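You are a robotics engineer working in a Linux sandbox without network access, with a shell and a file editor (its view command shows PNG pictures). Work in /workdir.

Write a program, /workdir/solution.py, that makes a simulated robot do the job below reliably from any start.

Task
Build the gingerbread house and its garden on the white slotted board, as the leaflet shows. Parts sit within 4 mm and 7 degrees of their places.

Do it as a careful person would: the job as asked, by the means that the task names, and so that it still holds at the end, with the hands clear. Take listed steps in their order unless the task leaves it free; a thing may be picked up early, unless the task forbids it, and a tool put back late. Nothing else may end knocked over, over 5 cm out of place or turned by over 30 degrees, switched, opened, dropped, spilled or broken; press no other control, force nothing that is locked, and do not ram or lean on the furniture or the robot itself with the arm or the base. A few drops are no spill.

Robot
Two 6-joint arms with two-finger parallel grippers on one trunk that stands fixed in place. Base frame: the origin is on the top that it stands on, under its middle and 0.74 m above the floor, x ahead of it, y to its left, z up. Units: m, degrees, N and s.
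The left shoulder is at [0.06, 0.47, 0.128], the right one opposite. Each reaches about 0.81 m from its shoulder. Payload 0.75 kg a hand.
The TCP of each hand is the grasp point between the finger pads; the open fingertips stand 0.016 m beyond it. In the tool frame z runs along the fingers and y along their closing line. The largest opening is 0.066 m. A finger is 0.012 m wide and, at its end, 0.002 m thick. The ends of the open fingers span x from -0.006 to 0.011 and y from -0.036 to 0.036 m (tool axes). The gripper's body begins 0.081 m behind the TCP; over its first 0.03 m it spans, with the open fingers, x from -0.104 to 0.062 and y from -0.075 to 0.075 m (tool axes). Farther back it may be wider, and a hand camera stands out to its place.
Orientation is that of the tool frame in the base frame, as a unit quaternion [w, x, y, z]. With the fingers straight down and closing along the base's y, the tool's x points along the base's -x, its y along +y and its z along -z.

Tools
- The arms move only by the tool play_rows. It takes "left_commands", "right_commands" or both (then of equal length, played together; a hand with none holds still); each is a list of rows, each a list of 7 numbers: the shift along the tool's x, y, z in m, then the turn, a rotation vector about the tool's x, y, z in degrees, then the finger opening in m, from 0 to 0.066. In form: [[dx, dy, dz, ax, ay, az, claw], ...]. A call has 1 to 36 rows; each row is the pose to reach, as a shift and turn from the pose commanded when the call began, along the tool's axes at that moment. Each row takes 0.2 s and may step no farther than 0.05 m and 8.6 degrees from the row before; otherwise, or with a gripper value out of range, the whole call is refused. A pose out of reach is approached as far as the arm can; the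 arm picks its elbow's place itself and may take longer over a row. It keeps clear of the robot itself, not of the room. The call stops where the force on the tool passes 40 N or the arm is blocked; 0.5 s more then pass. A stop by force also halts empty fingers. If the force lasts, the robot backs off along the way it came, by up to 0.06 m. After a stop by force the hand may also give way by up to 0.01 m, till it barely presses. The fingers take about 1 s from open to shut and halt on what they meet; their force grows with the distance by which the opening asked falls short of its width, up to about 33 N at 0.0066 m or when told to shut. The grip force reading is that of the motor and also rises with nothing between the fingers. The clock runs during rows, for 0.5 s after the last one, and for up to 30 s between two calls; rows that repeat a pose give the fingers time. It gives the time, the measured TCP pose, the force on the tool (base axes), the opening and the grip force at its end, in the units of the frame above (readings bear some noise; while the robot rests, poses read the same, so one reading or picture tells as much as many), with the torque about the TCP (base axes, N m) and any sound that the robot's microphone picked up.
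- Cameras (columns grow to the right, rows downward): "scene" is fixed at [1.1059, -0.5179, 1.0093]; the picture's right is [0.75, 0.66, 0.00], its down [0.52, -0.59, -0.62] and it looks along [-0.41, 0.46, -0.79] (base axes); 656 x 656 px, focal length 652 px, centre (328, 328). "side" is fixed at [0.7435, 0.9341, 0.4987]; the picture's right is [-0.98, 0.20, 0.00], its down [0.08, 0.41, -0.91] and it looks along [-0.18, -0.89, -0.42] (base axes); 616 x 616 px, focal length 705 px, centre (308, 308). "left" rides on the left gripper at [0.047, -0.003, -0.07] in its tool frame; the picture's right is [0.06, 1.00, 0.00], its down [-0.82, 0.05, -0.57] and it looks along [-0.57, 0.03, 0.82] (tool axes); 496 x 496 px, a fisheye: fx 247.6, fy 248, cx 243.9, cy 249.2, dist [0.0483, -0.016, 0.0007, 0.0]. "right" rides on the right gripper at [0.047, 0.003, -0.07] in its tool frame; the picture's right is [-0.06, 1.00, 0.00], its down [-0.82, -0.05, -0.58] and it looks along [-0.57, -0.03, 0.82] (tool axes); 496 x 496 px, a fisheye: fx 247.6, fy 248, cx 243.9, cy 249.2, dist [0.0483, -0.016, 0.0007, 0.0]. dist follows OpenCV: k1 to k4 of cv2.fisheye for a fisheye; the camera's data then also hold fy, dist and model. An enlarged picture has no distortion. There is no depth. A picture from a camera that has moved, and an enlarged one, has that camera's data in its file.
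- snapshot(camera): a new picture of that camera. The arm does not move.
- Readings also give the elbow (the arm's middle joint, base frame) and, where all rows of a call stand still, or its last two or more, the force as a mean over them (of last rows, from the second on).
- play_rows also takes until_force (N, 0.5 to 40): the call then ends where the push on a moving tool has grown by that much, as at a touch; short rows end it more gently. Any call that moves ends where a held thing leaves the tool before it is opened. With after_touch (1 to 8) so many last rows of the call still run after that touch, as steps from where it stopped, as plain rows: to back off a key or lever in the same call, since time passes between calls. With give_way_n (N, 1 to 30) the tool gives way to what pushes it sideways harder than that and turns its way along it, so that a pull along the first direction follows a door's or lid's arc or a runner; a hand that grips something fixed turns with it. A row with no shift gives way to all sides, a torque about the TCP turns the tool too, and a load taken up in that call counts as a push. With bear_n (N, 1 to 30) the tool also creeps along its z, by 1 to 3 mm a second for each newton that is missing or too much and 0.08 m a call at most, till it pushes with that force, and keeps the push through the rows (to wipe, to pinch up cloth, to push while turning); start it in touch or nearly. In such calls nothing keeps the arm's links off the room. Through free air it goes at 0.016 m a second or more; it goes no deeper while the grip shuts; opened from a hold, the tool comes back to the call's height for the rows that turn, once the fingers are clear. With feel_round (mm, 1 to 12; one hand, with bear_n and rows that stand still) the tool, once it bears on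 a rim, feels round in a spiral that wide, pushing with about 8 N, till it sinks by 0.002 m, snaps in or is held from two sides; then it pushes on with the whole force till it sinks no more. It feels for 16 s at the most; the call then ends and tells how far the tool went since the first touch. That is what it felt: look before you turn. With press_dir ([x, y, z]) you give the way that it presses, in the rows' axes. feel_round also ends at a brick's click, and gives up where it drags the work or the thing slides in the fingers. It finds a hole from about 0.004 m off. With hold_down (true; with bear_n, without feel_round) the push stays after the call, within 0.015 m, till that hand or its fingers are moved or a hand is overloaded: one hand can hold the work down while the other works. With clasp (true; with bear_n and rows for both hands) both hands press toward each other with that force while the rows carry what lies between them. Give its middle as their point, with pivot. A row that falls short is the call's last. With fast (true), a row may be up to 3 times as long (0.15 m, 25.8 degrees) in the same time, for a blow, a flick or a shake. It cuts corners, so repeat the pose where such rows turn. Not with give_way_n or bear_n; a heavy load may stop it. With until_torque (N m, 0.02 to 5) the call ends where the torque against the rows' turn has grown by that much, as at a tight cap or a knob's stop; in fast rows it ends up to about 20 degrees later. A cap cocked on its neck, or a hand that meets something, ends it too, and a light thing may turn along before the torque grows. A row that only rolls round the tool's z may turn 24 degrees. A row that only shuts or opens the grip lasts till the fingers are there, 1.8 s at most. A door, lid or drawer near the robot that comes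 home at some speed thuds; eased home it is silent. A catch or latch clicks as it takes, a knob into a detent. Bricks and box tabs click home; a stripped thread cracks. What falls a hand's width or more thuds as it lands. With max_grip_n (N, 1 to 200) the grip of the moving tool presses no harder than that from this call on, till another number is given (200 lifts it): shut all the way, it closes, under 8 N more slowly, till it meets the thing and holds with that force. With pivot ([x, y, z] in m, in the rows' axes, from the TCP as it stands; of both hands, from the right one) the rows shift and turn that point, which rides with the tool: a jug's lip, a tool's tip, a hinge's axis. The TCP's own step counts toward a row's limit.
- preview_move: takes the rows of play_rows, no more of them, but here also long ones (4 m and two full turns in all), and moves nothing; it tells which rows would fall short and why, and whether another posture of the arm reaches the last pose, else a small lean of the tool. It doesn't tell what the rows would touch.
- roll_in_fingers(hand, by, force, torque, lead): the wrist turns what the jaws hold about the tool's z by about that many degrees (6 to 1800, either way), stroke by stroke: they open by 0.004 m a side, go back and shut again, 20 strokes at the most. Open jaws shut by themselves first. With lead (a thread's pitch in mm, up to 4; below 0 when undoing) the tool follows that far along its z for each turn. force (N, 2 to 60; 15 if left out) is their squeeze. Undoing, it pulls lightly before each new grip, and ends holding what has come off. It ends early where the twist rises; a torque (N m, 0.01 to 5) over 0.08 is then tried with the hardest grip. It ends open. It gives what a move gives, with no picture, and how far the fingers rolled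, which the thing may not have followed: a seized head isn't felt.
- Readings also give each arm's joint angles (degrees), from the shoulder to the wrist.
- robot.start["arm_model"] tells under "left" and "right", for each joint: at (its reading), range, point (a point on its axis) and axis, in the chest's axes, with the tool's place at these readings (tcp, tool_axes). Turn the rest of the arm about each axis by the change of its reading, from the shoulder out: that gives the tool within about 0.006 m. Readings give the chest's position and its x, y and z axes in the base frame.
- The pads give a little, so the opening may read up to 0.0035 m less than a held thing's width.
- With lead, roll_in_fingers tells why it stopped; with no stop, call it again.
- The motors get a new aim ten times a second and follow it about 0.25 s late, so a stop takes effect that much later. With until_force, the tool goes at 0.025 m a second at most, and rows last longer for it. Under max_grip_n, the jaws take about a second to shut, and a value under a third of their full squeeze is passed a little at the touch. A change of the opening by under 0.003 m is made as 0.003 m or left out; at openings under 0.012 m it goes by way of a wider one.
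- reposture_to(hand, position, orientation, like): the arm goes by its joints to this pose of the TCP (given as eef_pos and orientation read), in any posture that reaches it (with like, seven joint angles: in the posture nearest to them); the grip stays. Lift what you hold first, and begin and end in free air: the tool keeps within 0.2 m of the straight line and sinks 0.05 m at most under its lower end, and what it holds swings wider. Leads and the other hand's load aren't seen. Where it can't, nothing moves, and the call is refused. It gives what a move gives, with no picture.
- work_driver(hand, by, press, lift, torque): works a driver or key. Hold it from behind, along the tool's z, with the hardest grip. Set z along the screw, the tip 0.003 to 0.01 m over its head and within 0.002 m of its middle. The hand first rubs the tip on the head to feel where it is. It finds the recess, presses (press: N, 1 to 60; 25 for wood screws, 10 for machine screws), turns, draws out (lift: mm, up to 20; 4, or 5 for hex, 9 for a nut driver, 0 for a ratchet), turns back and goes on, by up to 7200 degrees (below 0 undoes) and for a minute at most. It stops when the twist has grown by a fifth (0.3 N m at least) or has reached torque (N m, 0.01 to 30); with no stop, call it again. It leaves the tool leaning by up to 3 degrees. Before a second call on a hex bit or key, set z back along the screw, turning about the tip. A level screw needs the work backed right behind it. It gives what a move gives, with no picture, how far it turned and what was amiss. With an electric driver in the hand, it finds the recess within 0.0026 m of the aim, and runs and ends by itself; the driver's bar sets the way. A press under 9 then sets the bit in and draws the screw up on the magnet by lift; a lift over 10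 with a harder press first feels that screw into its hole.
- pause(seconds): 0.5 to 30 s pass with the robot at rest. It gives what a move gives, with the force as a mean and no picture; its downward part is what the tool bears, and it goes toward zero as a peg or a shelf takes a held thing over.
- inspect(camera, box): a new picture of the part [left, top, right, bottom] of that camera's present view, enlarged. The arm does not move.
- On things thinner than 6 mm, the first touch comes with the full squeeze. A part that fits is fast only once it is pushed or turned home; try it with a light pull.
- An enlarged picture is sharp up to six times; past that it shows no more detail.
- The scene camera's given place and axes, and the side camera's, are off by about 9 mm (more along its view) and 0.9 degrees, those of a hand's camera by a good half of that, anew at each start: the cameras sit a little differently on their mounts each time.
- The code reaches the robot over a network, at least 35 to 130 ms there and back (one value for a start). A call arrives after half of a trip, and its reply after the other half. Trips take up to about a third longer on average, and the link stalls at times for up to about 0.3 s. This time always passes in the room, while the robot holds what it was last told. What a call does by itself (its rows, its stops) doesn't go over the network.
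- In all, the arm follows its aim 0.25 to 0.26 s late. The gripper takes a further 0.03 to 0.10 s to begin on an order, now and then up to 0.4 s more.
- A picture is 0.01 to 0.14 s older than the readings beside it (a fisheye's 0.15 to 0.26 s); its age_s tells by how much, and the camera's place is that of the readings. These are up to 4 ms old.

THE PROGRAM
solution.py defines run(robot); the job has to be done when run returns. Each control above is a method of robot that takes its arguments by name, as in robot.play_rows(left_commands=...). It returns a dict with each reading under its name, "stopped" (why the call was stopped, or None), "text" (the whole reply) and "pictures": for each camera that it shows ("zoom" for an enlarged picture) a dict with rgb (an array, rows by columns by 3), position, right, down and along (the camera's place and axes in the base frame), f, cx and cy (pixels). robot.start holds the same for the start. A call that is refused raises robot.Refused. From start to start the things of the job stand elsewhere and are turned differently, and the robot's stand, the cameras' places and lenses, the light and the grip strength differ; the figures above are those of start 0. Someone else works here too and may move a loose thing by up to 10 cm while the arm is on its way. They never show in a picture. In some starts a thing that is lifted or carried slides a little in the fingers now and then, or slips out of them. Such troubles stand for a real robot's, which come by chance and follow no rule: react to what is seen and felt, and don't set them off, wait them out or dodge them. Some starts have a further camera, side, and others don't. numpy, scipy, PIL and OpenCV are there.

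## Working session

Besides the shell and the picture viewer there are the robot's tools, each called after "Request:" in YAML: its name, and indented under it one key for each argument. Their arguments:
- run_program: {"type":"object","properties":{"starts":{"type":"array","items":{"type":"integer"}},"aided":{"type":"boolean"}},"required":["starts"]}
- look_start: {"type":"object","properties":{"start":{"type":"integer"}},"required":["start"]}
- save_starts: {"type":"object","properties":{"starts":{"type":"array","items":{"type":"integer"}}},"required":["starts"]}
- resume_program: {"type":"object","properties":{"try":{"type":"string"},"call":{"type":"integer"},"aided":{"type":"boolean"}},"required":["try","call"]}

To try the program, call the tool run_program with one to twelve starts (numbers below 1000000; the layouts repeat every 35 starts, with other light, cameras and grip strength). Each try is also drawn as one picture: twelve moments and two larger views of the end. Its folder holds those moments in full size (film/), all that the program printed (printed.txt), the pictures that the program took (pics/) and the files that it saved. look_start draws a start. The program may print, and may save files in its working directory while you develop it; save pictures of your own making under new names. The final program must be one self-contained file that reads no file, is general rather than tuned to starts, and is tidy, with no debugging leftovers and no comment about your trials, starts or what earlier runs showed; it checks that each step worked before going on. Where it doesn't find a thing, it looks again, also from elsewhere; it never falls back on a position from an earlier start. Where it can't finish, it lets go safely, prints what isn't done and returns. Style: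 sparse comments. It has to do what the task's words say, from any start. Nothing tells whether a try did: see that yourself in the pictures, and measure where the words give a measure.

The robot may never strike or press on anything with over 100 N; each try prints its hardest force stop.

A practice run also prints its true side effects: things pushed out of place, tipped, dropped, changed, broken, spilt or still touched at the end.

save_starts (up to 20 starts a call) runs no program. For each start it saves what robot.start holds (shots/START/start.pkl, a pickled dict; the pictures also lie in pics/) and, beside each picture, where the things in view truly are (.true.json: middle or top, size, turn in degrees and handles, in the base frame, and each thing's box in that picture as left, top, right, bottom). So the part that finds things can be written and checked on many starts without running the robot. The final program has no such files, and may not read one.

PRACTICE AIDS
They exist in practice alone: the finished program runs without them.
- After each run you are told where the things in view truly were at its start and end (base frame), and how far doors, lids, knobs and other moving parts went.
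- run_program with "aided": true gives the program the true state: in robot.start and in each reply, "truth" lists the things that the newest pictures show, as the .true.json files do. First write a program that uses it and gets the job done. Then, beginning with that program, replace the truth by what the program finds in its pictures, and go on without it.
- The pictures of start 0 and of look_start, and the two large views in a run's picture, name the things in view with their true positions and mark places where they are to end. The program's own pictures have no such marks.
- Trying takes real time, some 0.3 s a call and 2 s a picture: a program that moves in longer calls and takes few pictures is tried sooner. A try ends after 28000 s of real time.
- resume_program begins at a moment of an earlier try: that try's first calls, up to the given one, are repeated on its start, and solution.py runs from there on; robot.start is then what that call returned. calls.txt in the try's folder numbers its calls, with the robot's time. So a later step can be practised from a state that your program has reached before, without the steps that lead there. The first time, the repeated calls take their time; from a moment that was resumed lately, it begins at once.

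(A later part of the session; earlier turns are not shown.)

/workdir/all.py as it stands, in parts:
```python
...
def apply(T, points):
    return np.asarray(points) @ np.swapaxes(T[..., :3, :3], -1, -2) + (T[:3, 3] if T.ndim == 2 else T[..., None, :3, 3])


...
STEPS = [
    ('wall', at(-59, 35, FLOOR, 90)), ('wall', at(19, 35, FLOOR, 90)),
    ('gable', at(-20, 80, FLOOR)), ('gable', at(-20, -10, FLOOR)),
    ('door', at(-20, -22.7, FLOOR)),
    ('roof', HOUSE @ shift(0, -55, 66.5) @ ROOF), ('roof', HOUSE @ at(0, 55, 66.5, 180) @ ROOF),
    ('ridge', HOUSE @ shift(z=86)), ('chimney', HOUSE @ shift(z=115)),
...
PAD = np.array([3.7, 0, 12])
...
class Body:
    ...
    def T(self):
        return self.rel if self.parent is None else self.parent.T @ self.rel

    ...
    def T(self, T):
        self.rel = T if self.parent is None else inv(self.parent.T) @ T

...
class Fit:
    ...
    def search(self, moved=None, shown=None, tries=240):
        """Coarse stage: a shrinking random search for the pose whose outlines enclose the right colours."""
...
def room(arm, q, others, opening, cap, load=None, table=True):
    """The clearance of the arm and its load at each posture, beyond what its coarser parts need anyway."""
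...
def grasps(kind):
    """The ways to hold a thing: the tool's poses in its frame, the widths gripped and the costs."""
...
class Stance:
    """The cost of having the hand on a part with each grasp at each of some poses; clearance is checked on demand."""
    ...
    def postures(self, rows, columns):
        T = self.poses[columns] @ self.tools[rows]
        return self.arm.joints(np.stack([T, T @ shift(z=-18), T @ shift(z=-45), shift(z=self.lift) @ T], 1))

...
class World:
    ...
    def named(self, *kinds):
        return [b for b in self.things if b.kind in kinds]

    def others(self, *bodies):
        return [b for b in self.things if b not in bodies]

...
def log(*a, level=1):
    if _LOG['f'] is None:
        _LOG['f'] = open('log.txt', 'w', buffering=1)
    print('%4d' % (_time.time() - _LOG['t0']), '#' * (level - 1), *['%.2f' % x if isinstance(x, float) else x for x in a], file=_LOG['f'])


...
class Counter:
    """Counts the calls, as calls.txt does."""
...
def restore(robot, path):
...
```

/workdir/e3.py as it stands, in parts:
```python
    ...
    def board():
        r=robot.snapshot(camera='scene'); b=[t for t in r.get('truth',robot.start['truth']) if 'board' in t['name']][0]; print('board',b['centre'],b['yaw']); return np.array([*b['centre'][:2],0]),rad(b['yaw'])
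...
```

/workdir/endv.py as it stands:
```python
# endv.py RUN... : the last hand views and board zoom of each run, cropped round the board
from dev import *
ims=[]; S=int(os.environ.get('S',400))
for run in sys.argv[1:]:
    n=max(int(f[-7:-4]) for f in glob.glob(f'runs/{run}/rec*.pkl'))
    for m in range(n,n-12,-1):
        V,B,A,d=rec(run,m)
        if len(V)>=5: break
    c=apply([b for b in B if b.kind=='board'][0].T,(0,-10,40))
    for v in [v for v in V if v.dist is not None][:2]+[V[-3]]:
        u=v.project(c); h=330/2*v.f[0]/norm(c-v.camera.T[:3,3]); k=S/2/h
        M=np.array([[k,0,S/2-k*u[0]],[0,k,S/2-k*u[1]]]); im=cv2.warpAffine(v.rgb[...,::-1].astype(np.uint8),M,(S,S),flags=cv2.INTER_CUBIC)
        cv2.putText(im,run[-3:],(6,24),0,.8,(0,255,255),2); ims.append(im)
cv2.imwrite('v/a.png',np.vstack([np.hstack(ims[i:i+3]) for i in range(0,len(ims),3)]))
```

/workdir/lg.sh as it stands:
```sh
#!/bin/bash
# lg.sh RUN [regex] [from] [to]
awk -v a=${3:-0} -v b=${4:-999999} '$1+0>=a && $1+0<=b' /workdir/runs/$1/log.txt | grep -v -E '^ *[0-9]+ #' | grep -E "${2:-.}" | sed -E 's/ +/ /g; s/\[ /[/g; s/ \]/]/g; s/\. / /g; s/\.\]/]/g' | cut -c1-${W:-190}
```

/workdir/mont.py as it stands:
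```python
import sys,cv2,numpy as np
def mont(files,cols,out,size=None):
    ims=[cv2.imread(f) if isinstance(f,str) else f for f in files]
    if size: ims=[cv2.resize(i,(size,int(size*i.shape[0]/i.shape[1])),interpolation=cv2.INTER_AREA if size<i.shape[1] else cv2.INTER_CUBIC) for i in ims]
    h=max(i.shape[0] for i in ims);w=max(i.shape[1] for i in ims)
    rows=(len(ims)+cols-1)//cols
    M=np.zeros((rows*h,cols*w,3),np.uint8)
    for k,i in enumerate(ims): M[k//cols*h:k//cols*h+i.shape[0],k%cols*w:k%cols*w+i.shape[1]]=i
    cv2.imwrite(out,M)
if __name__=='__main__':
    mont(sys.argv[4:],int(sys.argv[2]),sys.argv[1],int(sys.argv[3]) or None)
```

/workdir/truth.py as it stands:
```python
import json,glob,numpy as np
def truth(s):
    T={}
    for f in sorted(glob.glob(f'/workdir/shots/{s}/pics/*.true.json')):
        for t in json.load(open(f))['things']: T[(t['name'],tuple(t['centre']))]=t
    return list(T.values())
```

View /workdir/v/a.png

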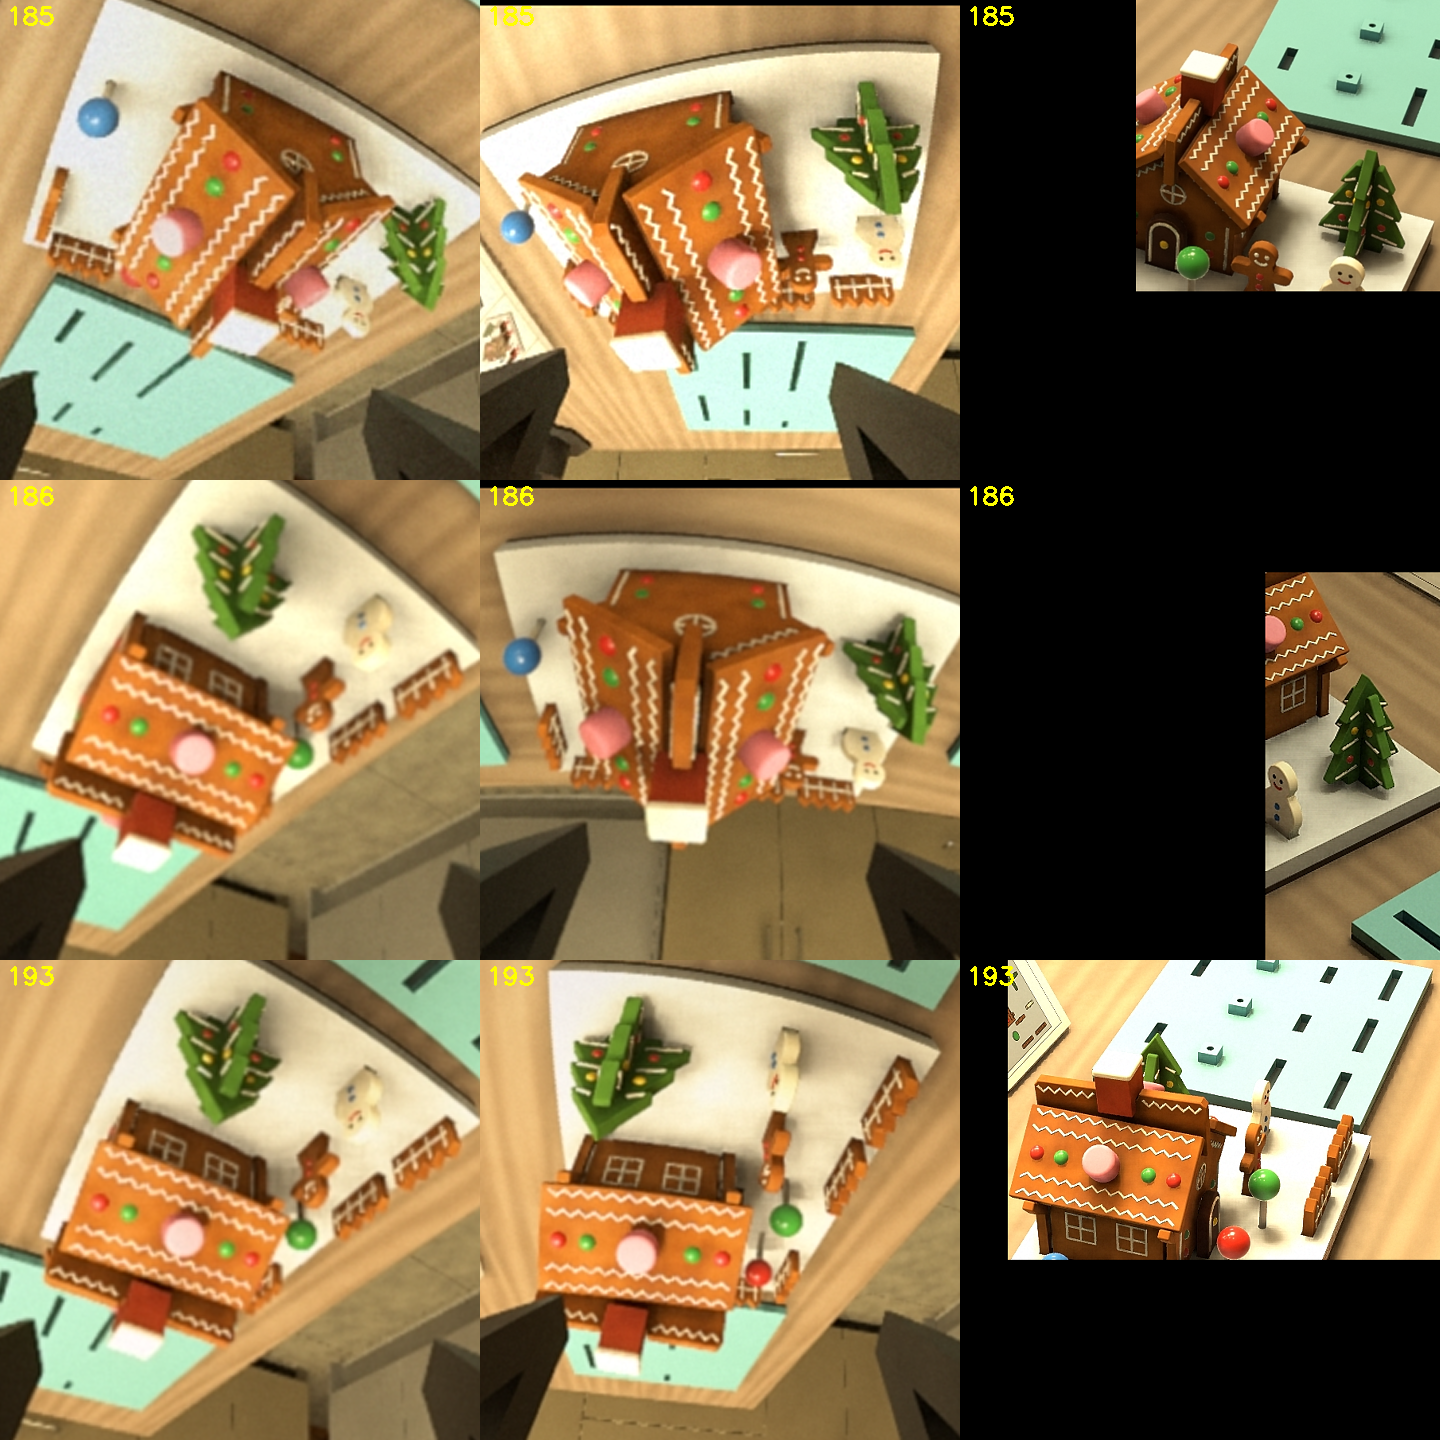

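```bash
cd /workdir && sed -i 's/V\[-3\]/V[-1]/' endv.py && W=200 ./lg.sh 021_start193 'FETCH|RESULT|above|laid|touched|pressed|wiggled|gripped|CHECKPOINT step[4-8]' | awk '/step4/{f=1} f{print} /step8/{exit}'
```

```text
 846 CHECKPOINT step4 call 232 cpu 85 robot t 473.60
 846 FETCH roof 2.40 inf [0 0 15] tilt 20.00
 860 gripped 20.00 20.10 [-3.5 -0.2 0.5 -0.1 -0.5 -0.2]
 887 above [-0.6 -3.5 6 0.1 0.2 -0] -1.00
 891 laid [0.3 0 -0.6 0.3 -0.2 -0.2] [-2.2, -5.8, 1.0]
 899 RESULT roof [0.2 -0.9 -0.2 0.2 -0.1 0.3] 0
 899 CHECKPOINT step5 call 249 cpu 87 robot t 500.80
 899 FETCH roof 1.00 inf [0 0 15] tilt 0.00
 910 gripped 19.80 20.00 [-0.1 -0.8 0.8 -0 0.2 -0.2]
 931 above [-0.8 2.7 4.5 0.1 0.1 -0.1] 1.00
 936 laid [2.4 1.1 2.2 0.4 -0.6 -0.2] [0.8, -1.1, 8.3]
 941 above [-0.8 3.3 3 -0.2 -0.2 -0.1] 1.00
 946 laid [1.5 1 2 0.5 -0.7 -0.1] [2.8, -0.6, 8.4]
 952 above [-4.8 3.2 2.7 -0.1 0.1 0] 1.00
 958 laid [-1.6 0.7 2 0.4 -0.3 -0.1] [0.1, -1.1, 8.0]
 972 above [-0.5 3.1 4.1 0.1 0 -0.3] 1.00
 978 laid [2.7 0.5 2.6 0.3 -0.8 0.3] [1.0, -0.6, 8.7]
 984 above [-0.9 3.4 3.5 0.1 0.1 -0.1] 1.00
 989 laid [1.6 0.8 2.6 0.4 -0.7 0.2] [0.2, -2.0, 8.9]
 995 above [-3.7 2.9 3.4 -0.1 -0 -0] 1.00
1001 laid [-0.4 0.7 2.5 0.4 -0.6 0.2] [2.4, -1.7, 6.8]
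1010 RESULT roof [-2.6 0.7 -0.6 -0.2 -1.1 0.1] 1
1010 CHECKPOINT step6 call 284 cpu 90 robot t 556.90
1010 FETCH ridge 2.03 inf [18 0 36] tilt 0.00
1024 gripped 7.00 19.10 [-0.2 0.6 0.3 -0.1 0 -0.1]
1052 above [0 0] [0.96 -0.59 27.79] [0.1 0.1 0.1]
1054 touched [1.36 -0.67 18.29] [0.9, 0.4, 2.8]
1058 pressed 3.29 [0.3 -0.17 4.95] [2.5, 0.2, 5.9]
1062 pressed -4 [-2.6 -0.6 3.95] [2.0, 2.2, 13.5]
1078 above [0 0] [0.07 -1.08 26.65] [0.2 -0.3 0.2]
1081 touched [0.68 -0.97 18.05] [0.2, 0.4, 2.8]
1085 pressed 3.05 [0.86 -1.11 4.91] [0.2, -0.3, 5.1]
1088 pressed -4 [-0.35 -1.5 0.58] [-0.4, -1.2, 8.4]
1097 RESULT ridge [-0.9 -0.9 1.9 -0.9 3.2 -0] 1
1097 CHECKPOINT step7 call 312 cpu 95 robot t 598.60
1098 FETCH chimney inf 5.26 [0 0 18] tilt 150.00
1111 gripped 22.20 19.60 [0.2 -0.3 0.6 0.2 0.1 -0.1]
1146 FETCH chimney 2.90 inf [0 0 21] tilt 50.00
1157 gripped 22.20 20.10 [0.4 0.6 1.3 -0.1 0 0.1]
1186 above [0 0] [-0.03 0.46 16.9] [0 0.1 -0.2]
1189 touched [-0.49 0.32 8.37] [0.9, 0.6, 2.1]
1192 pressed -4 [1.3 1.31 2.04] [-0.6, -0.1, 6.7]
1199 RESULT chimney [2.2 -2.6 3.7 -6 -5.6 -2.8] 0
1200 CHECKPOINT step8 call 347 cpu 102 robot t 659.30
```

```bash
cd /workdir && grep -h 'RESULT roof' runs/02[01]*/log.txt | sed -E 's/ +/ /g' | cut -d' ' -f3- | tr '\n' ';' | cut -c1-2500; echo; echo; grep -h 'RESULT ridge' runs/02[01]*/log.txt | sed -E 's/ +/ /g' | cut -d' ' -f3- | tr '\n' ';'; echo; echo; grep -h 'RESULT chimney' runs/02[01]*/log.txt | sed -E 's/ +/ /g' | cut -d' ' -f3- | tr '\n' ';'
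```

```text
RESULT roof [-1.5 -0.8 0.3 0.3 -0.2 0.1] 0;RESULT roof [ 1.3 -1.1 -0.1 0.6 0.2 -0.1] 1;RESULT roof [ 1.1 -1. -0.2 -0.1 0.1 -0.1] 0;RESULT roof [ 0.8 0.8 -0.8 0.5 -1.1 0.2] 0;RESULT roof [-0.5 0.9 0.5 -0.5 -0.1 -0.2] 0;RESULT roof [ 1.4 0.9 -0.4 -0.5 -0.9 0.5] 0;RESULT roof [-0. 0.9 0.2 -0.4 0. -0.1] 0;RESULT roof [ 0.7 0.9 -0.9 0.1 -1.4 0.3] 0;RESULT roof [-1.3 1.2 0.1 0.2 -0.1 -0. ] 0;RESULT roof [-1.4 -1. -0.3 1.1 0.4 0.2] 0;RESULT roof [-1.2 -1.1 0.5 0.4 -0.2 0.1] 0;RESULT roof [-1.3 1.3 -0.9 1.1 0.4 -0.7] 0;RESULT roof [ 1.4 0.8 0.4 -0.5 0. 0. ] 0;RESULT roof [-0.1 0.8 0.4 -0.9 0.5 -0.5] 0;RESULT roof [ 0.5 -1.6 -1.3 -3.7 0. 1. ] 0;RESULT roof [-0.8 0.8 0.1 0.1 0. -0.3] 0;RESULT roof [-1.4 0.6 0.3 -0.3 -0.1 -0.1] 0;RESULT roof [ 1.2 1.4 -0.1 0.1 -0.1 0. ] 0;RESULT roof [-0.8 1.3 -0.4 0.9 0.2 -0. ] 0;RESULT roof [-0.6 0.8 -1. 0.2 -0.2 0.4] 0;RESULT roof [ 0. -0.7 -0.2 -0.4 0.2 -0.1] 0;RESULT roof [ 0.1 0.1 -1.1 -1. 0.4 -0.1] 0;RESULT roof [ 0.6 1.4 -0.8 -0.3 -1.1 0.8] 0;RESULT roof [-0.8 1. -0.1 0.8 0.2 0.1] 0;RESULT roof [-0.4 -0.6 0.1 0.4 -0.3 0.2] 0;roof [ 0.7 0.8 -0.6 0.7 -0.1 0.1] 0;RESULT roof [ 0.2 -0.9 -0.2 0.2 -0.1 0.3] 0;roof [-2.6 0.7 -0.6 -0.2 -1.1 0.1] 1;


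RESULT ridge [ 0.3 -0.8 -1. -1.3 0.1 0.4] 0;RESULT ridge [ 0. -0.8 -0.4 -1.1 0.1 -0.2] 0;RESULT ridge [0.8 0. 2.2 0.7 0.5 0.4] 0;RESULT ridge [ 0.1 0. -0.8 -0.4 0.1 0.1] 0;RESULT ridge [-0.7 -0.6 1.2 -0.8 0.6 -0.2] 0;RESULT ridge [-0.3 0.5 -2.1 0.4 0.1 0. ] 0;RESULT ridge [ 0.3 -0.5 -1. -0.3 -0. -0.1] 0;RESULT ridge [ 1.1 0.6 -0.3 0.4 -0.4 -0.3] 0;RESULT ridge [ 0.4 0.9 -1.2 0.5 0.3 0.3] 0;ridge [ 0.3 -0.6 1.9 8.2 -0.5 0.1] 3;RESULT ridge [-0.6 0.2 -0.3 0.3 0.2 -0.3] 0;RESULT ridge [ 0. -0.5 -0.8 -0.5 0.4 -0.4] 0;ridge [-1.4 -0.9 -0.7 0.2 0.6 0.7] 0;ridge [-0.9 -0.9 1.9 -0.9 3.2 -0. ] 1;

RESULT chimney [ 3. 0.2 1.6 1.1 -4.4 -1.6] 0;RESULT chimney [-1.6 -0.8 1.6 0.9 3.6 1.7] 2;RESULT chimney [-0.6 1.8 -1.6 1.8 0. 0.5] 0;RESULT chimney [ 0.1 -3.4 2.1 -5.9 -3.9 -2.7] 0;RESULT chimney [ 0.6 -2.7 1.9 -4.5 -2.5 -0.9] 0;chimney [ 2.2 -3.3 3.2 -4.2 -6.6 -0.8] 5;RESULT chimney [-1. 0. 2.3 -0.5 2.8 -1.2] 0;chimney [-1.2 -0.8 0.2 -1.8 3.9 0.3] 0;RESULT chimney [-0.5 0.5 -0.2 0.1 -0.1 1.3] 0;chimney [ 0.9 0.4 -0.4 0.1 -0.3 -0. ] 0;RESULT chimney [-0.5 -0.2 -0.5 1. -0.1 -0.4] 0;RESULT chimney [-1.6 2.8 0.8 6.6 3.5 -5. ] 0;chimney [-1.2 -0.2 -0.6 0.1 0.1 0.8] 0;chimney [ 2.2 -2.6 3.7 -6. -5.6 -2.8] 0;
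```

```bash
cd /workdir && grep -h 'FETCH pointed' runs/0{19,20,21}*/log.txt | sed -E 's/ +/ /g' | cut -d' ' -f5- | tr '\n' ';'; echo; cat > t40.py <<'EOF'
from dev import *
class Fake:
    class Refused(Exception): pass
    start=None
job=restore(Counter(Fake),sys.argv[1]); arm=job.arms['left']; part=job.named('pointed tree')[0]; board=job.named('board')[0]
tools,widths,costs=grasps(part.kind)
goals=(board.T@STEPS[10][1])[None]
here=Stance(arm,part.kind,part.T[None],job.things); there=Stance(arm,part.kind,goals,job.others(part),95)
for i in range(len(tools)):
    p=apply(tools[i],PAD)
    if p[0]<=0: continue
    s0,s1=here.cost[i].min(),there.cost[i].min()
    if not np.isfinite(s0+s1): continue
    q=there.postures(np.array([i]),there.cost[i].argmin()[None])[0,:3]
    f=room(arm,q,job.others(part),26,12); g=room(arm,q[:1],job.others(part),8,12)
    if f.min()>1.5: print(p,round(np.degrees(np.arctan2(tools[i][0,2],-tools[i][2,2]))),'c %.1f here %.1f there %.1f'%(costs[i],s0,s1),f,g)
EOF
python3 t40.py runs/021_start191/cp_step9.pkl
```

```text
4.75 inf [12. 0. 41.] tilt 10.00;4.75 inf [12. 0. 41.] tilt 10.00;4.75 inf [12. 0. 41.] tilt 10.00;4.75 inf [12. 0. 41.] tilt 10.00;4.75 inf [12. 0. 41.] tilt 10.00;2.68 inf [-18. 0. 36.] tilt 10.00;5.52 inf [18. 0. 36.] tilt 30.00;tree 4.75 inf [12. 0. 41.] tilt 10.00;4.75 inf [12. 0. 41.] tilt 10.00;4.75 inf [12. 0. 41.] tilt 10.00;4.75 inf [12. 0. 41.] tilt 10.00;5.13 inf [18. 0. 36.] tilt 50.00;4.75 inf [12. 0. 41.] tilt 10.00;4.75 inf [12. 0. 41.] tilt 10.00;4.75 inf [12. 0. 41.] tilt 10.00;4.75 inf [12. 0. 41.] tilt 10.00;4.75 inf [-12. 0. 41.] tilt 10.00;3.12 inf [18. 0. 36.] tilt 20.00;4.75 inf [12. 0. 41.] tilt 10.00;4.75 inf [12. 0. 41.] tilt 10.00;
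[12.  0. 56.] -10 c 2.0 here 0.0 there 0.0 [ 2.4   5.79 12.  ] [2.26]
[12.  0. 56.] -20 c 2.2 here 0.0 there 0.0 [ 2.29  7.81 12.  ] [2.29]
[12.  0. 56.] -30 c 2.6 here 0.0 there 0.5 [ 2.09  9.42 12.  ] [2.09]
[12.  0. 56.] -40 c 3.2 here 0.0 there 1.3 [ 1.71 10.76 12.  ] [1.66]
[12.  0. 56.] -50 c 3.9 here 0.0 there 2.0 [ 1.74 12.   12.  ] [2.23]
[12.  0. 51.] -10 c 1.3 here 0.0 there 0.0 [ 2.31  5.66 12.  ] [2.13]
[12.  0. 51.] -20 c 1.6 here 0.0 there 0.1 [ 2.11  7.98 12.  ] [2.29]
[12.  0. 51.] -30 c 2.0 here 0.0 there 0.6 [ 2.09  9.78 12.  ] [2.09]
[12.  0. 51.] -40 c 2.5 here 0.0 there 1.4 [ 1.96 11.25 12.  ] [1.96]
[12.  0. 51.] -50 c 3.3 here 0.0 there 2.1 [ 2.18 12.   12.  ] [2.18]
[12.  0. 46.] -10 c 1.2 here 0.0 there 0.0 [ 2.2   5.55 12.  ] [1.98]
[12.  0. 46.] -20 c 1.5 here 0.0 there 0.1 [ 2.29  7.7  12.  ] [2.29]
[12.  0. 46.] -30 c 1.9 here 0.0 there 0.7 [ 2.09  9.39 12.  ] [1.78]
[12.  0. 46.] -40 c 2.5 here 0.0 there 1.5 [ 2.07 10.89 12.  ] [1.64]
[12.  0. 46.] -50 c 3.2 here 0.0 there 2.1 [ 2.23 12.   12.  ] [2.23]
[12.  0. 41.] -10 c 0.8 here 0.0 there 0.0 [ 2.12  5.48 12.  ] [1.87]
[12.  0. 41.] -20 c 1.1 here 0.0 there 0.1 [ 2.29  7.67 12.  ] [2.29]
[12.  0. 41.] -30 c 1.5 here 0.0 there 0.7 [ 2.09  9.23 12.  ] [1.89]
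[12.  0. 41.] -40 c 2.1 here 0.0 there 1.6 [ 2.07 11.22 12.  ] [2.07]
[12.  0. 41.] -50 c 2.8 here 0.0 there 2.2 [ 2.23 12.   12.  ] [2.23]
[12.  0. 36.] -10 c 1.1 here 0.0 there 0.0 [ 2.    5.38 10.42] [1.72]
[12.  0. 36.] -20 c 1.4 here 0.0 there 0.1 [ 2.29  7.84 12.  ] [2.26]
[12.  0. 36.] -30 c 1.8 here 0.0 there 0.8 [ 2.09  9.67 12.  ] [1.97]
[12.  0. 36.] -40 c 2.4 here 0.0 there 1.7 [ 2.07 11.08 12.  ] [2.07]
[12.  0. 36.] -50 c 3.1 here 0.0 there 2.3 [ 2.23 12.   12.  ] [2.23]
[12.  0. 31.] -10 c 1.5 here 0.0 there 0.0 [ 1.9   5.25 10.35] [1.63]
[12.  0. 31.] -20 c 1.8 here 0.0 there 0.1 [ 2.29  7.65 12.  ] [2.29]
[12.  0. 31.] -30 c 2.2 here 0.0 there 1.0 [ 2.09  9.38 12.  ] [1.87]
[12.  0. 31.] -40 c 2.8 here 0.0 there 1.8 [ 2.07 11.53 12.  ] [2.07]
[12.  0. 31.] -50 c 3.5 here 0.0 there 2.4 [ 2.23 12.   12.  ] [2.23]
[12.  0. 26.] -10 c 2.1 here 0.0 there 0.0 [ 1.79  5.14 10.24] [0.54]
[12.  0. 26.] -20 c 2.3 here 0.0 there 0.0 [ 2.29  8.18 12.  ] [2.29]
[12.  0. 26.] -30 c 2.7 here 0.0 there 0.9 [ 2.09  9.6  12.  ] [2.09]
[12.  0. 26.] -40 c 3.3 here 0.0 there 1.9 [ 2.07 10.86 12.  ] [2.07]
[12.  0. 26.] -50 c 4.0 here 0.0 there 2.4 [ 2.23 12.   12.  ] [2.23]
[18.  0. 41.] 10 c 3.7 here 0.0 there 0.0 [ 1.63  2.88 11.  ] [-2.09]
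[18.  0. 41.] 0 c 3.6 here 0.0 there 0.0 [ 3.84  6.24 12.  ] [2.31]
[18.  0. 41.] -10 c 3.7 here 0.0 there 0.0 [ 7.87 11.25 12.  ] [7.72]
[18.  0. 41.] -20 c 3.9 here 0.0 there 0.1 [ 7.58 12.   12.  ] [7.58]
[18.  0. 41.] -30 c 4.3 here 0.0 there 0.8 [ 7.61 12.   12.  ] [7.58]
[18.  0. 41.] -40 c 4.9 here 0.0 there 1.7 [ 7.15 12.   12.  ] [6.46]
[18.  0. 41.] -50 c 5.6 here 0.0 there 2.3 [ 6.95 12.   12.  ] [7.82]
[18.  0. 36.] 0 c 2.4 here 0.0 there 0.0 [3.19 5.53 9.2 ] [1.68]
[18.  0. 36.] -10 c 2.5 here 0.0 there 0.0 [ 7.79 11.1  12.  ] [7.72]
[18.  0. 36.] -20 c 2.7 here 0.0 there 0.1 [ 7.51 12.   12.  ] [7.55]
[18.  0. 36.] -30 c 3.2 here 0.0 there 0.9 [ 7.33 12.   12.  ] [7.33]
[18.  0. 36.] -40 c 3.7 here 0.0 there 1.8 [ 6.8 12.  12. ] [6.8]
[18.  0. 36.] -50 c 4.5 here 0.0 there 2.4 [ 8.09 12.   12.  ] [8.09]
[18.  0. 31.] 0 c 2.9 here 0.0 there 0.0 [2.58 4.95 8.41] [0.69]
[18.  0. 31.] -10 c 3.0 here 0.0 there 0.0 [ 7.68 10.99 12.  ] [6.54]
[18.  0. 31.] -20 c 3.3 here 0.0 there 0.1 [ 8.06 12.   12.  ] [8.29]
[18.  0. 31.] -30 c 3.7 here 0.0 there 1.0 [ 7.31 12.   12.  ] [7.55]
[18.  0. 31.] -40 c 4.3 here 0.0 there 1.9 [ 6.99 12.   12.  ] [6.42]
[18.  0. 31.] -50 c 5.0 here 0.0 there 2.5 [ 7.61 12.   12.  ] [7.61]
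[18.  0. 26.] 0 c 3.7 here 0.0 there 0.0 [2.09 4.4  8.17] [-0.64]
[18.  0. 26.] -10 c 3.8 here 0.0 there 0.0 [ 7.55 10.92 12.  ] [4.53]
[18.  0. 26.] -20 c 4.0 here 0.0 there 0.1 [ 8.21 12.   12.  ] [8.29]
[18.  0. 26.] -30 c 4.4 here 0.0 there 1.0 [ 5.57 12.   12.  ] [5.57]
[18.  0. 26.] -40 c 5.0 here 0.0 there 2.0 [ 8.04 12.   12.  ] [8.07]
[18.  0. 26.] -50 c 5.7 here 0.0 there 2.5 [ 7.28 12.   12.  ] [8.04]
```

```bash
cd /workdir && python3 - <<'EOF'
import re,glob,numpy as np
rows=[]
for f in sorted(glob.glob('runs/02[01]*/log.txt')):
    kind=None
    for l in open(f):
        m=re.search(r'(FETCH|ASIDE) (\D+?) [\di]',l)
        if m: kind=m.group(2)
        m=re.search(r'gripped (\S+) (\S+) \[(.*)\]',l)
        if m: rows.append((f[5:17],kind,float(m.group(1)),np.array(m.group(3).split(),float)))
E=np.array([r[3] for r in rows]); print(len(E),E.std(0),np.abs(E).max(0))
print([(np.abs(E[:,0])>t).mean().round(2) for t in (1,1.5,2,2.5,3)],[(np.abs(E[:,1])>t).mean().round(2) for t in (1,1.5,2,2.5,3)],[(np.abs(E[:,2])>t).mean().round(2) for t in (1,1.5,2,2.5,3)])
for r in rows:
    if np.abs(r[3][:3]).max()>2.6: print(r)
EOF
grep -c TROUBLE runs/02[01]*/log.txt; grep -h TROUBLE runs/02[01]*/log.txt | sed -E 's/ +/ /g; s/call [0-9]+ //; s/^ ?[0-9]+ TROUBLE//; s/Body object at 0x[0-9a-f]+//' | sort | uniq -c | sort -rn | cut -c1-200
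```

```text
330 [0.89728578 0.72989961 0.89505554 0.17497737 0.18485569 0.19365628] [4.3 3.3 5.  0.5 1.5 0.8]
[np.float64(0.21), np.float64(0.08), np.float64(0.03), np.float64(0.02), np.float64(0.01)] [np.float64(0.15), np.float64(0.04), np.float64(0.01), np.float64(0.0), np.float64(0.0)] [np.float64(0.33), np.float64(0.14), np.float64(0.06), np.float64(0.02), np.float64(0.01)]
('020_start177', 'roof', 19.8, array([-1.7,  1. ,  2.8, -0.2, -0.5,  0. ]))
('020_start177', 'red lollipop', 19.1, array([-0.6,  3.3, -1.1, -0.1, -0.2, -0.2]))
('020_start180', 'roof', 19.8, array([-2. , -1. ,  3.1,  0.3, -0.4,  0.1]))
('020_start180', 'fence', 6.7, array([-0.3, -0.5,  2.7,  0.1, -0.1, -0.1]))
('020_start181', 'door', 26.5, array([ 3.5, -0. , -1.3, -0.1,  0.5, -0.3]))
('020_start181', 'blue lollipop', 18.2, array([-4.3,  0.5, -5. ,  0.2, -1.5, -0.2]))
('021_start185', 'chimney', 22.1, array([-2.7,  0. , -1.6, -0.1, -0.2, -0.2]))
('021_start193', 'roof', 20.0, array([-3.5, -0.2,  0.5, -0.1, -0.5, -0.2]))
runs/020_start175/log.txt:0
runs/020_start176/log.txt:0
runs/020_start177/log.txt:0
runs/020_start180/log.txt:0
runs/020_start181/log.txt:2
runs/020_start182/log.txt:1
runs/020_start183/log.txt:5
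runs/020_start195/log.txt:1
runs/021_start185/log.txt:1
runs/021_start186/log.txt:1
runs/021_start187/log.txt:0
runs/021_start188/log.txt:0
runs/021_start189/log.txt:0
runs/021_start190/log.txt:5
runs/021_start191/log.txt:5
runs/021_start193/log.txt:1
      4  step Interrupted('the door cannot be brought to its place') at ['step', 'fetch']
      3  slide Interrupted('the board is not to be seen') at ['slide', 'push']
      3  slide Awkward('the chimney sits badly in the hand') at ['recover', 'stow', 'lay', 'destination']
      2  step Interrupted('no notched tree is to be found') at ['step']
      1  step Missing(<<run_path>.>) red lollipop at ['step', 'fetch', 'set_aside', 'pick']
      1  step Missing(<<run_path>.>) notched tree at ['step', 'fetch', 'pick']
      1  step Interrupted('the door is not in its place') at ['step']
      1  step Interrupted('stopped in row 11 (left hand): the force on the tool passed its limit at 46 N (the readings are from after the stop); the commanded pose is now the measured one') at ['recov
      1  step Awkward('the pointed tree sits badly in the hand') at ['step', 'fit_in', 'destination']
      1  step Awkward('the notched tree does not go in') at ['step', 'fit_in']
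      1  step Awkward('the man sits badly in the hand') at ['step', 'fit_in', 'destination']
      1  step Awkward('the blue lollipop sits badly in the hand') at ['step', 'fetch', 'set_aside', 'fit_in', 'destination']
      1  slide Interrupted('out of reach') at ['slide', 'stow', 'fetch', 'set_aside', 'lay', 'carry', 'move', 'straight']
      1  slide Awkward('the chimney sits badly in the hand') at ['slide', 'stow', 'lay', 'destination']
```

```bash
cd /workdir && W=220 ./lg.sh 021_start190 '.' | grep -v 'CHECKPOINT tr' | awk '/step6/{f=1} f{print}' | head -120 | cut -c1-210
```

```text
(no output)
```

```bash
cd /workdir && W=220 ./lg.sh 021_start190 '.' | grep -v 'CHECKPOINT tr' | tail -70 | cut -c1-200
```

```text
 203 ASIDE blue lollipop 31.83 table [290 320 7.33] tilt 70.00 [-1.88 0 52.18]
 218 observe h share 0.79 393 | blue lollipop 0.93/55 [0.7 -0.2 -1.4 -0.1 -0.2 0] rec 9
 222 gripped 18.20 32.40 [0.9 -1.8 2.4 0.4 -0.2 -0.1]
 245 observe hs share 0.88 365 | blue lollipop 0.89/36 [6.8 -4.3 0.3 -4.6 -6.6 0.6] rec 10
 263 observe hs share 0.88 486 | blue lollipop 0.86/70 [0.1 5.1 -1.7 3.5 0.1 -0.6] rec 11
 264 ASIDE red lollipop 30.88 table [290 260 7.33] tilt 80.00 [1.97 -0 51.15]
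 273 observe h share 0.92 94 | red lollipop 0.91/61 [1.4 -0.2 -0.5 0 -1.4 -0.2] rec 12
 277 gripped 19.40 33.10 [-0.2 -0.8 1.3 -0.1 0.3 0]
 300 observe hs share 0.88 390 | red lollipop 0.83/75 [-1.4 -0.1 0.9 -0 1 0.5] rec 13
 313 observe hs share 0.89 586 | red lollipop 0.84/139 [-0.1 0.7 0.7 -0.2 0.1 -0.2] rec 14
 313 PUSH garden rack [516.2 287.4 0 0 0 0.1] to [465 424.3 0 0 0 0] 1.84 ('left', array([44., -120]), array([-0 , 26.6, 178]), array([-52.61, 136.34]))
 322 observe h share 0.98 278 rec 15
 326 at edge 7.00 [-0.02 -1.82 1.73] [-6.6, 3.9, 0.6]
 337 pushed [-52.61 136.34] [-56.44 130.94 1.15] [7.3, -8.7, -2.2]
 346 observe hs share 0.89 1130 | garden rack 0.92/189 [14.6 -3.5 0 0 0 1.8] rec 16
 351 observe h share 0.91 182 rec 17
 356 observe h share 0.86 343 rec 18
 359 find green lollipop 1.21 [619.4 401.4 8.6 8.3 87.3 -25] 86.77
 359 seek [651.26 389.84 13.63] [] rec 19
 364 FETCH chimney 12.12 7.04 [0 0 24] tilt 70.00
 364 ASIDE chimney 7.04 table [260 -520 12.6] tilt 90.00 [0 0 18]
 372 observe h share 0.91 177 | chimney 0.83/84 [0.5 -1.1 0.7 -0.5 -1.5 -2] rec 20
 376 gripped 21.70 32.70 [-0.8 1.1 0.3 0.1 0.2 -0.5]
 395 observe hs share 0.81 304 | chimney 0.67/125 [-0.1 -1.3 -0.5 -1.7 -0.1 0.1] rec 21
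 395 sides [np.float64(63.36855697631836), np.float64(89.82074737548828)]
 395 TROUBLE slide Interrupted('out of reach') call 91 at ['slide', 'stow', 'fetch', 'set_aside', 'lay', 'carry', 'move', 'straight']
 410 observe s share 0.91 887 rec 22
 416 observe ssss share 0.93 4072 rec 23
 416 TROUBLE slide Awkward('the chimney sits badly in the hand') call 97 at ['slide', 'stow', 'lay', 'destination']
 421 observe s share 0.91 886 rec 24
 426 observe ssss share 0.93 4067 rec 25
 426 TROUBLE slide Awkward('the chimney sits badly in the hand') call 102 at ['recover', 'stow', 'lay', 'destination']
 430 observe s share 0.91 886 rec 26
 434 observe ssss share 0.93 4067 rec 27
 435 TROUBLE slide Awkward('the chimney sits badly in the hand') call 107 at ['recover', 'stow', 'lay', 'destination']
 439 observe s share 0.92 886 rec 28
 444 observe ssss share 0.93 4067 rec 29
 444 TROUBLE slide Awkward('the chimney sits badly in the hand') call 112 at ['recover', 'stow', 'lay', 'destination']
 444 Traceback (most recent call last):
 File "solution.py", line 2180, in persist
 self.recover(trouble)
 ~~~~~~~~~~~~^^^^^^^^^
 File "solution.py", line 2201, in recover
 self.stow(arm.held)
 ~~~~~~~~~^^^^^^^^^^
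 File "solution.py", line 2134, in stow
 return self.lay(arm, rack, seats)
 ~~~~~~~~^^^^^^^^^^^^^^^^^^
 File "solution.py", line 1847, in lay
 seat = self.destination(arm, base, seats)
 File "solution.py", line 1745, in destination
 raise Awkward('the %s sits badly in the hand' % part.kind)
<run_path>.Awkward: the chimney sits badly in the hand
During handling of the above exception, another exception occurred:
Traceback (most recent call last):
 File "solution.py", line 2477, in run
 job.work()
 ~~~~~~~~^^
 File "solution.py", line 2338, in work
 self.make_room() #I
 ~~~~~~~~~~~~~~^^
 File "solution.py", line 2323, in make_room
 self.persist(self.slide, rack, T, 22)
 ~~~~~~~~~~~~^^^^^^^^^^^^^^^^^^^^^^^^^
 File "solution.py", line 2184, in persist
 troubled(self, action, trouble) #D
 ~~~~~~~~^^^^^^^^^^^^^^^^^^^^^^^
 File "solution.py", line 2456, in troubled
 raise Abort()
<run_path>.Abort
```

```bash
cd /workdir && for f in runs/0{19,20,21}*/log.txt; do awk '/FETCH roof/{f=1} /FETCH (ridge|chimney)/{f=0} f&&/above|laid|RESULT roof/' $f | sed -E 's/ +/ /g; s/\[ /[/g; s/\. / /g' | python3 -c "
import sys,re
o=[]
for l in sys.stdin:
    v=re.findall(r'\[(.*?)\]',l); n=v[0].split()
    if 'above' in l: o.append('a'+n[0])
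    elif 'laid' in l: o.append('L(%s %s %s F%s)'%(n[0],n[1],n[2],v[1].split(',')[2].strip()))
    else: o.append('=%s |'%n[0])
print('$f'[14:17],' '.join(o))"; done
```

```text
142 a2.42 a2.79 a-3.94 a-4.3 a-3.27 a-1.1 L(0.4 1.1 -1.5 F-1.3) =-0 | a-0.8 L(0.5 0.2 -0.7 F4.0) =0.5 |
143 
144 a1.94 a3.61 a-3.52 a-2.37 a-1.81 a-0.9 L(1.2 0.6 -1.3 F0.0) =0 | a0.3 L(1.1 -0.4 -1.1 F3.0) =1.1 |
145 a2.93 a4.46 a-3.13 a-3.04 a-3.87 a3.82 a0.5 L(-1 -0.7 0.6 F0.3) =-1.2 | a0.1 L(1.8 0.5 -0.2 F5.0) a-1.3 L(0.2 0.5 -0.4 F6.7) =-0.9 |
149 a2.73 a4.71 a-2.95 a-3.43 a-3.45 a0 L(0.6 0.1 0.5 F0.4) =0.8 | a-0.1 L(1 -0.4 -0.7 F4.7) =1.3 |
157 a-0.1 L(0.7 -0.2 -0.8 F-0.5) =1.5 | a0.7 L(-0.9 -0.7 -0.2 F4.7) =-0.7 |
159 a-2.87 a-3.06 a-3.34 a3.01 a-2.43 a-3.6 a-4.93 a-4.4 a-4.76 a-4.79 a1.7 L(0.9 -0.4 0.3 F-0.1) =-0.6 | a0.2 L(-0.3 0.4 0.9 F0.3) =0.4 |
160 
175 a0.8 L(-0.6 -0.8 2.3 F1.4) =-1.5 | a0.3 L(1.7 -0.7 -0.4 F0.0) a-0.9 L(0.5 -0.6 -0.4 F0.8) =1.3 |
176 a2.94 a2.35 a-3.12 a-3.71 a2.52 a3.42 a0.8 L(2 0.1 -0.1 F1.1) a-0.1 L(0.8 0.1 -0.2 F1.4) =1.1 | a-0.1 L(1 0 -1.4 F4.4) =0.8 |
177 a3.13 a2.94 a-2.39 a-2.72 a-2.58 a-0.7 L(-1.9 1.1 0.9 F0.9) a1.1 L(-0.8 1.1 1 F1.5) =-0.5 | a-1 L(2.1 -0.4 -0.1 F4.6) a-1.1 L(0.8 -0.2 -0.1 F3.6) =1.4 |
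180 a2.55 a2.09 a-3.74 a-3.64 a-2.92 a3.62 a-4.46 a0.3 L(0.4 -0.1 0.1 F0.8) =-0 | a-0.6 L(1.1 -0.4 -0.7 F4.6) =0.7 |
181 a-0.3 L(-0.6 -0.3 0.3 F-1.0) =-1.3 | a0.7 L(-0.6 -0.2 -2.5 F3.0) =-1.4 |
182 a-3.64 a-3.16 a2.42 a3.15 a-2.62 a0.1 L(-0.6 0.5 0 F0.2) =-1.2 | a-0.1 L(-1.6 0.4 -0.8 F-0.9) a0.7 L(0.2 0.4 -1 F3.9) =-1.3 |
195 a0.2 L(0.2 2.4 0 F1.1) =1.4 | a-0.9 L(-0.7 0.3 0.6 F-0.2) =-0.1 |
185 a-6.22 a4.45 a-2.11 a2.73 a-3.23 a-1.4 L(-1.4 -0.1 0.7 F-0.3) a1.1 L(-0.2 0 0.7 F-0.2) =0.5 | a-1.6 L(-2 2.4 0.2 F5.8) a1.7 L(-0.8 2.3 0.1 F5.7) =-0.8 |
186 a-0.2 L(-0.4 -0 0.2 F1.5) =-1.4 | a-0.9 L(0.8 0.1 -0.7 F6.1) =1.2 |
187 a0.6 L(-1 -0.5 0 F2.5) =-0.8 | a-0.8 L(2.2 1.6 0.7 F6.1) a-2.4 L(0.9 -0.6 0.6 F4.9) =-0.6 |
188 a-3.97 a-4.34 a3.88 a4.2 a2.23 a-0.5 L(2 -0.5 -0.5 F6.1) a-0 L(1.3 -0.7 -0.3 F6.8) a-3.1 L(0.5 -0.3 -0.5 F5.8) =0 | a0.2 L(0 0.9 0.4 F0.6) =0.1 |
189 a2.23 a3.1 a2.8 a-4.57 a4.09 a0.1 L(1.5 0.2 -0.6 F0.6) a-0 L(0.3 0.3 -0.5 F-0.3) =0.6 | a1.7 L(0.5 -0 0.3 F0.1) =-0.8 |
190 
191 a1.2 L(0.7 1.1 0.9 F0.0) =-0.4 | a0.9 L(1.5 -0.7 0.1 F5.3) a-1.2 L(0.8 0.1 -0.4 F5.6) =0.7 |
193 a3.03 a3.97 a-3.93 a-2.93 a4.63 a-0.6 L(0.3 0 -0.6 F1.0) =0.2 | a-0.8 L(2.4 1.1 2.2 F8.3) a-0.8 L(1.5 1 2 F8.4) a-4.8 L(-1.6 0.7 2 F8.0) a-0.5 L(2.7 0.5 2.6 F8.7) a-0.9 L(1.6 0.8 2.6 F8.9) a-3.7 L(-0.4 0.7 2.5 F6.8) =-2.6 |Traceback (most recent call last):
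  File "<string>", line 5, in <module>
    v=re.findall(r'\[(.*?)\]',l); n=v[0].split()
                                    ~^^^
IndexError: list index out of range
```

```bash
cd /workdir && for f in runs/0{20,21}*/log.txt; do awk '/FETCH ridge/{f=1} /CHECKPOINT step7/{f=0} f&&/touched|pressed|wiggled|RESULT ridge/' $f | sed -E 's/ +/ /g; s/\[ /[/g; s/\. / /g' | python3 -c "
import sys,re
o=[]
for l in sys.stdin:
    v=re.findall(r'\[(.*?)\]',l); n=['%.1f'%float(x) for x in v[0].split()]
    if 'RESULT' in l: o.append('=%s'%' '.join(n[:5]))
    elif 'touched' in l: o.append('T'+n[2])
    else: o.append('%s(%s %s F%s)'%(l.split()[1][0],n[0],n[2],v[1].split(',')[2].strip()))
print('$f'[14:17],' '.join(o))"; done
```

```text
175 T21.5 p(0.4 8.6 F1.3) p(-1.3 -0.5 F8.4) =0.3 -0.8 -1.0 -1.3 0.1
176 T20.0 p(0.8 5.1 F1.4) p(-0.7 -1.2 F10.5) =0.0 -0.8 -0.4 -1.1 0.1
177 T19.7 p(0.5 3.7 F2.8) p(-0.8 -1.8 F7.4) =0.8 0.0 2.2 0.7 0.5
180 T19.3 p(0.2 3.9 F2.5) p(0.4 -4.7 F1.2) =0.1 0.0 -0.8 -0.4 0.1
181 T19.6 p(-0.9 5.4 F2.2) p(-2.2 -1.2 F6.6) =-0.7 -0.6 1.2 -0.8 0.6
182 T18.3 p(0.2 2.8 F2.4) p(-1.2 -2.3 F7.0) =-0.3 0.5 -2.1 0.4 0.1
183 
195 T21.8 p(-1.4 6.6 F3.1) p(-1.6 -1.4 F8.0) =0.3 -0.5 -1.0 -0.3 -0.0
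185 T20.0 p(0.7 4.4 F3.1) p(-0.4 -1.4 F6.6) =1.1 0.6 -0.3 0.4 -0.4
186 T20.2 p(-0.3 4.8 F2.4) p(-1.4 -1.4 F10.0) =0.4 0.9 -1.2 0.5 0.3
187 T16.6 p(-1.9 4.6 F8.7) p(-2.6 4.1 F12.8) w(-2.4 4.4 F6.5) T21.0 p(0.3 6.0 F4.7) p(-1.5 3.5 F13.5) T19.3 p(-0.0 5.4 F6.6) p(-1.0 3.7 F13.8) T19.8 p(0.3 4.3 F1.7) p(-0.4 0.9 F11.5) =0.3 -0.6 1.9 8.2 -0.5
188 T22.9 T21.0 p(-0.9 6.2 F2.3) p(-1.1 -3.8 F4.0) =-0.6 0.2 -0.3 0.3 0.2
189 T18.7 p(0.4 3.6 F2.2) p(-1.1 -1.0 F7.0) =0.0 -0.5 -0.8 -0.5 0.4
190 
191 T19.9 p(0.1 4.1 F2.4) p(-1.6 -1.8 F10.5) =-1.4 -0.9 -0.7 0.2 0.6
193 T18.3 p(0.3 5.0 F5.9) p(-2.6 4.0 F13.5) T18.1 p(0.9 4.9 F5.1) p(-0.3 0.6 F8.4) =-0.9 -0.9 1.9 -0.9 3.2
```

```bash
cd /workdir && W=200 ./lg.sh 021_start187 '.' | awk '/FETCH ridge/{f=1} f{print} /step8/{exit}' | cut -c1-170; S=520 python3 endv.py 021_start187 021_start188 021_start189
```

```text
 912 FETCH ridge 2.03 inf [-18 0 36] tilt 0.00
 921 observe h share 0.91 429 | ridge 0.80/71 [-0.7 0 -0 0.2 -0.3 -0.5] rec 50
 926 gripped 7.00 26.80 [-1.1 -0.7 1 -0 -0.3 -0.1]
 944 observe hs share 0.79 1589 | ridge 0.82/235 [-1 0.8 1.5 0.7 0.7 0.1] rec 51
 949 above [0 0] [0.25 -0.33 25.05] [-0 -0.3 0.3]
 951 touched [0.81 0.1 16.6] [2.8, 2.4, 2.3]
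 956 pressed 1.60 [-1.91 0.43 4.61] [3.5, 2.5, 8.7]
 959 pressed -4 [-2.59 0.25 4.12] [2.1, 1.0, 12.8]
 968 wiggled [-2.37 -0.18 4.39] [-6.0, -6.4, 6.5]
 978 observe hs share 0.74 1572 | ridge 0.80/233 [-0.5 0.1 -1.6 0.3 2.1 -0] rec 52
 982 above [0 0] [0.74 -0.7 26.66] [0 -0.4 -0.1]
 985 touched [0.53 -0.59 21.03] [0.1, 2.3, 2.3]
 987 pressed 6.03 [0.29 0.17 6.04] [2.9, 1.3, 4.7]
 992 pressed -4 [-1.49 -0.29 3.5] [1.7, 0.8, 13.5]
1003 observe hs share 0.77 1529 | ridge 0.84/225 [-1.6 0.2 -0.7 0.5 2.1 -0.1] rec 53
1007 above [-0 0] [0.06 -0.78 29.61] [-0.1 -0 0.2]
1010 touched [0.81 0.04 19.26] [1.1, 2.0, 2.2]
1012 pressed 4.26 [-0.03 0.5 5.4] [2.0, 1.6, 6.6]
1015 pressed -4 [-1.01 -0.08 3.7] [2.1, 2.5, 13.8]
1025 observe hs share 0.76 1505 | ridge 0.81/222 [-0.1 -0.4 -2.8 -0.2 3 -0.3] rec 54
1030 above [-0 0] [0.38 0.48 28.29] [-0.1 -0 -0.1]
1033 touched [0.57 0.91 19.84] [-0.2, 0.7, 2.6]
1036 pressed 4.84 [0.27 0.7 4.26] [-1.2, -0.1, 1.7]
1039 pressed -4 [-0.43 0.46 0.95] [1.5, 2.1, 11.5]
1050 observe hs share 0.69 1606 ground 0.67 wider 1 1 3 | ridge 0.46/198 [0.3 -0.6 1.9 8.2 -0.5 0.1] rec 55
1050 RESULT ridge [0.3 -0.6 1.9 8.2 -0.5 0.1] 3
1050 CHECKPOINT step7 call 311 cpu 92 robot t 584.70
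1050 FETCH chimney 1.49 inf [0 0 21] tilt 0.00
1066 observe h share 0.99 319 | chimney 0.96/67 [-0 1.6 0.4 0.3 -1 -0.8] rec 56
1070 gripped 22.10 26.80 [-0.9 -1.2 0.7 0.2 -0.1 0.1]
1089 observe hs share 0.71 1317 | chimney 0.80/148 [-1.2 -0.2 0.3 -0.1 1.6 -0.4] rec 57
1089 sides [np.float64(101.43065643310547), np.float64(74.32953262329102)]
1097 above [0 0] [0.98 -0.48 15.17] [-0.1 -0.2 0]
1099 touched [0.74 0.28 7.58] [0.1, -0.7, 2.1]
1103 pressed -4 [1.33 0.78 -1.45] [1.9, 1.8, 6.7]
1112 observe hs share 0.74 1605 | chimney 0.84/190 [0.9 0.4 -0.4 0.1 -0.3 -0] rec 58
1112 RESULT chimney [0.9 0.4 -0.4 0.1 -0.3 -0] 0
1112 CHECKPOINT step8 call 330 cpu 96 robot t 620.00
```

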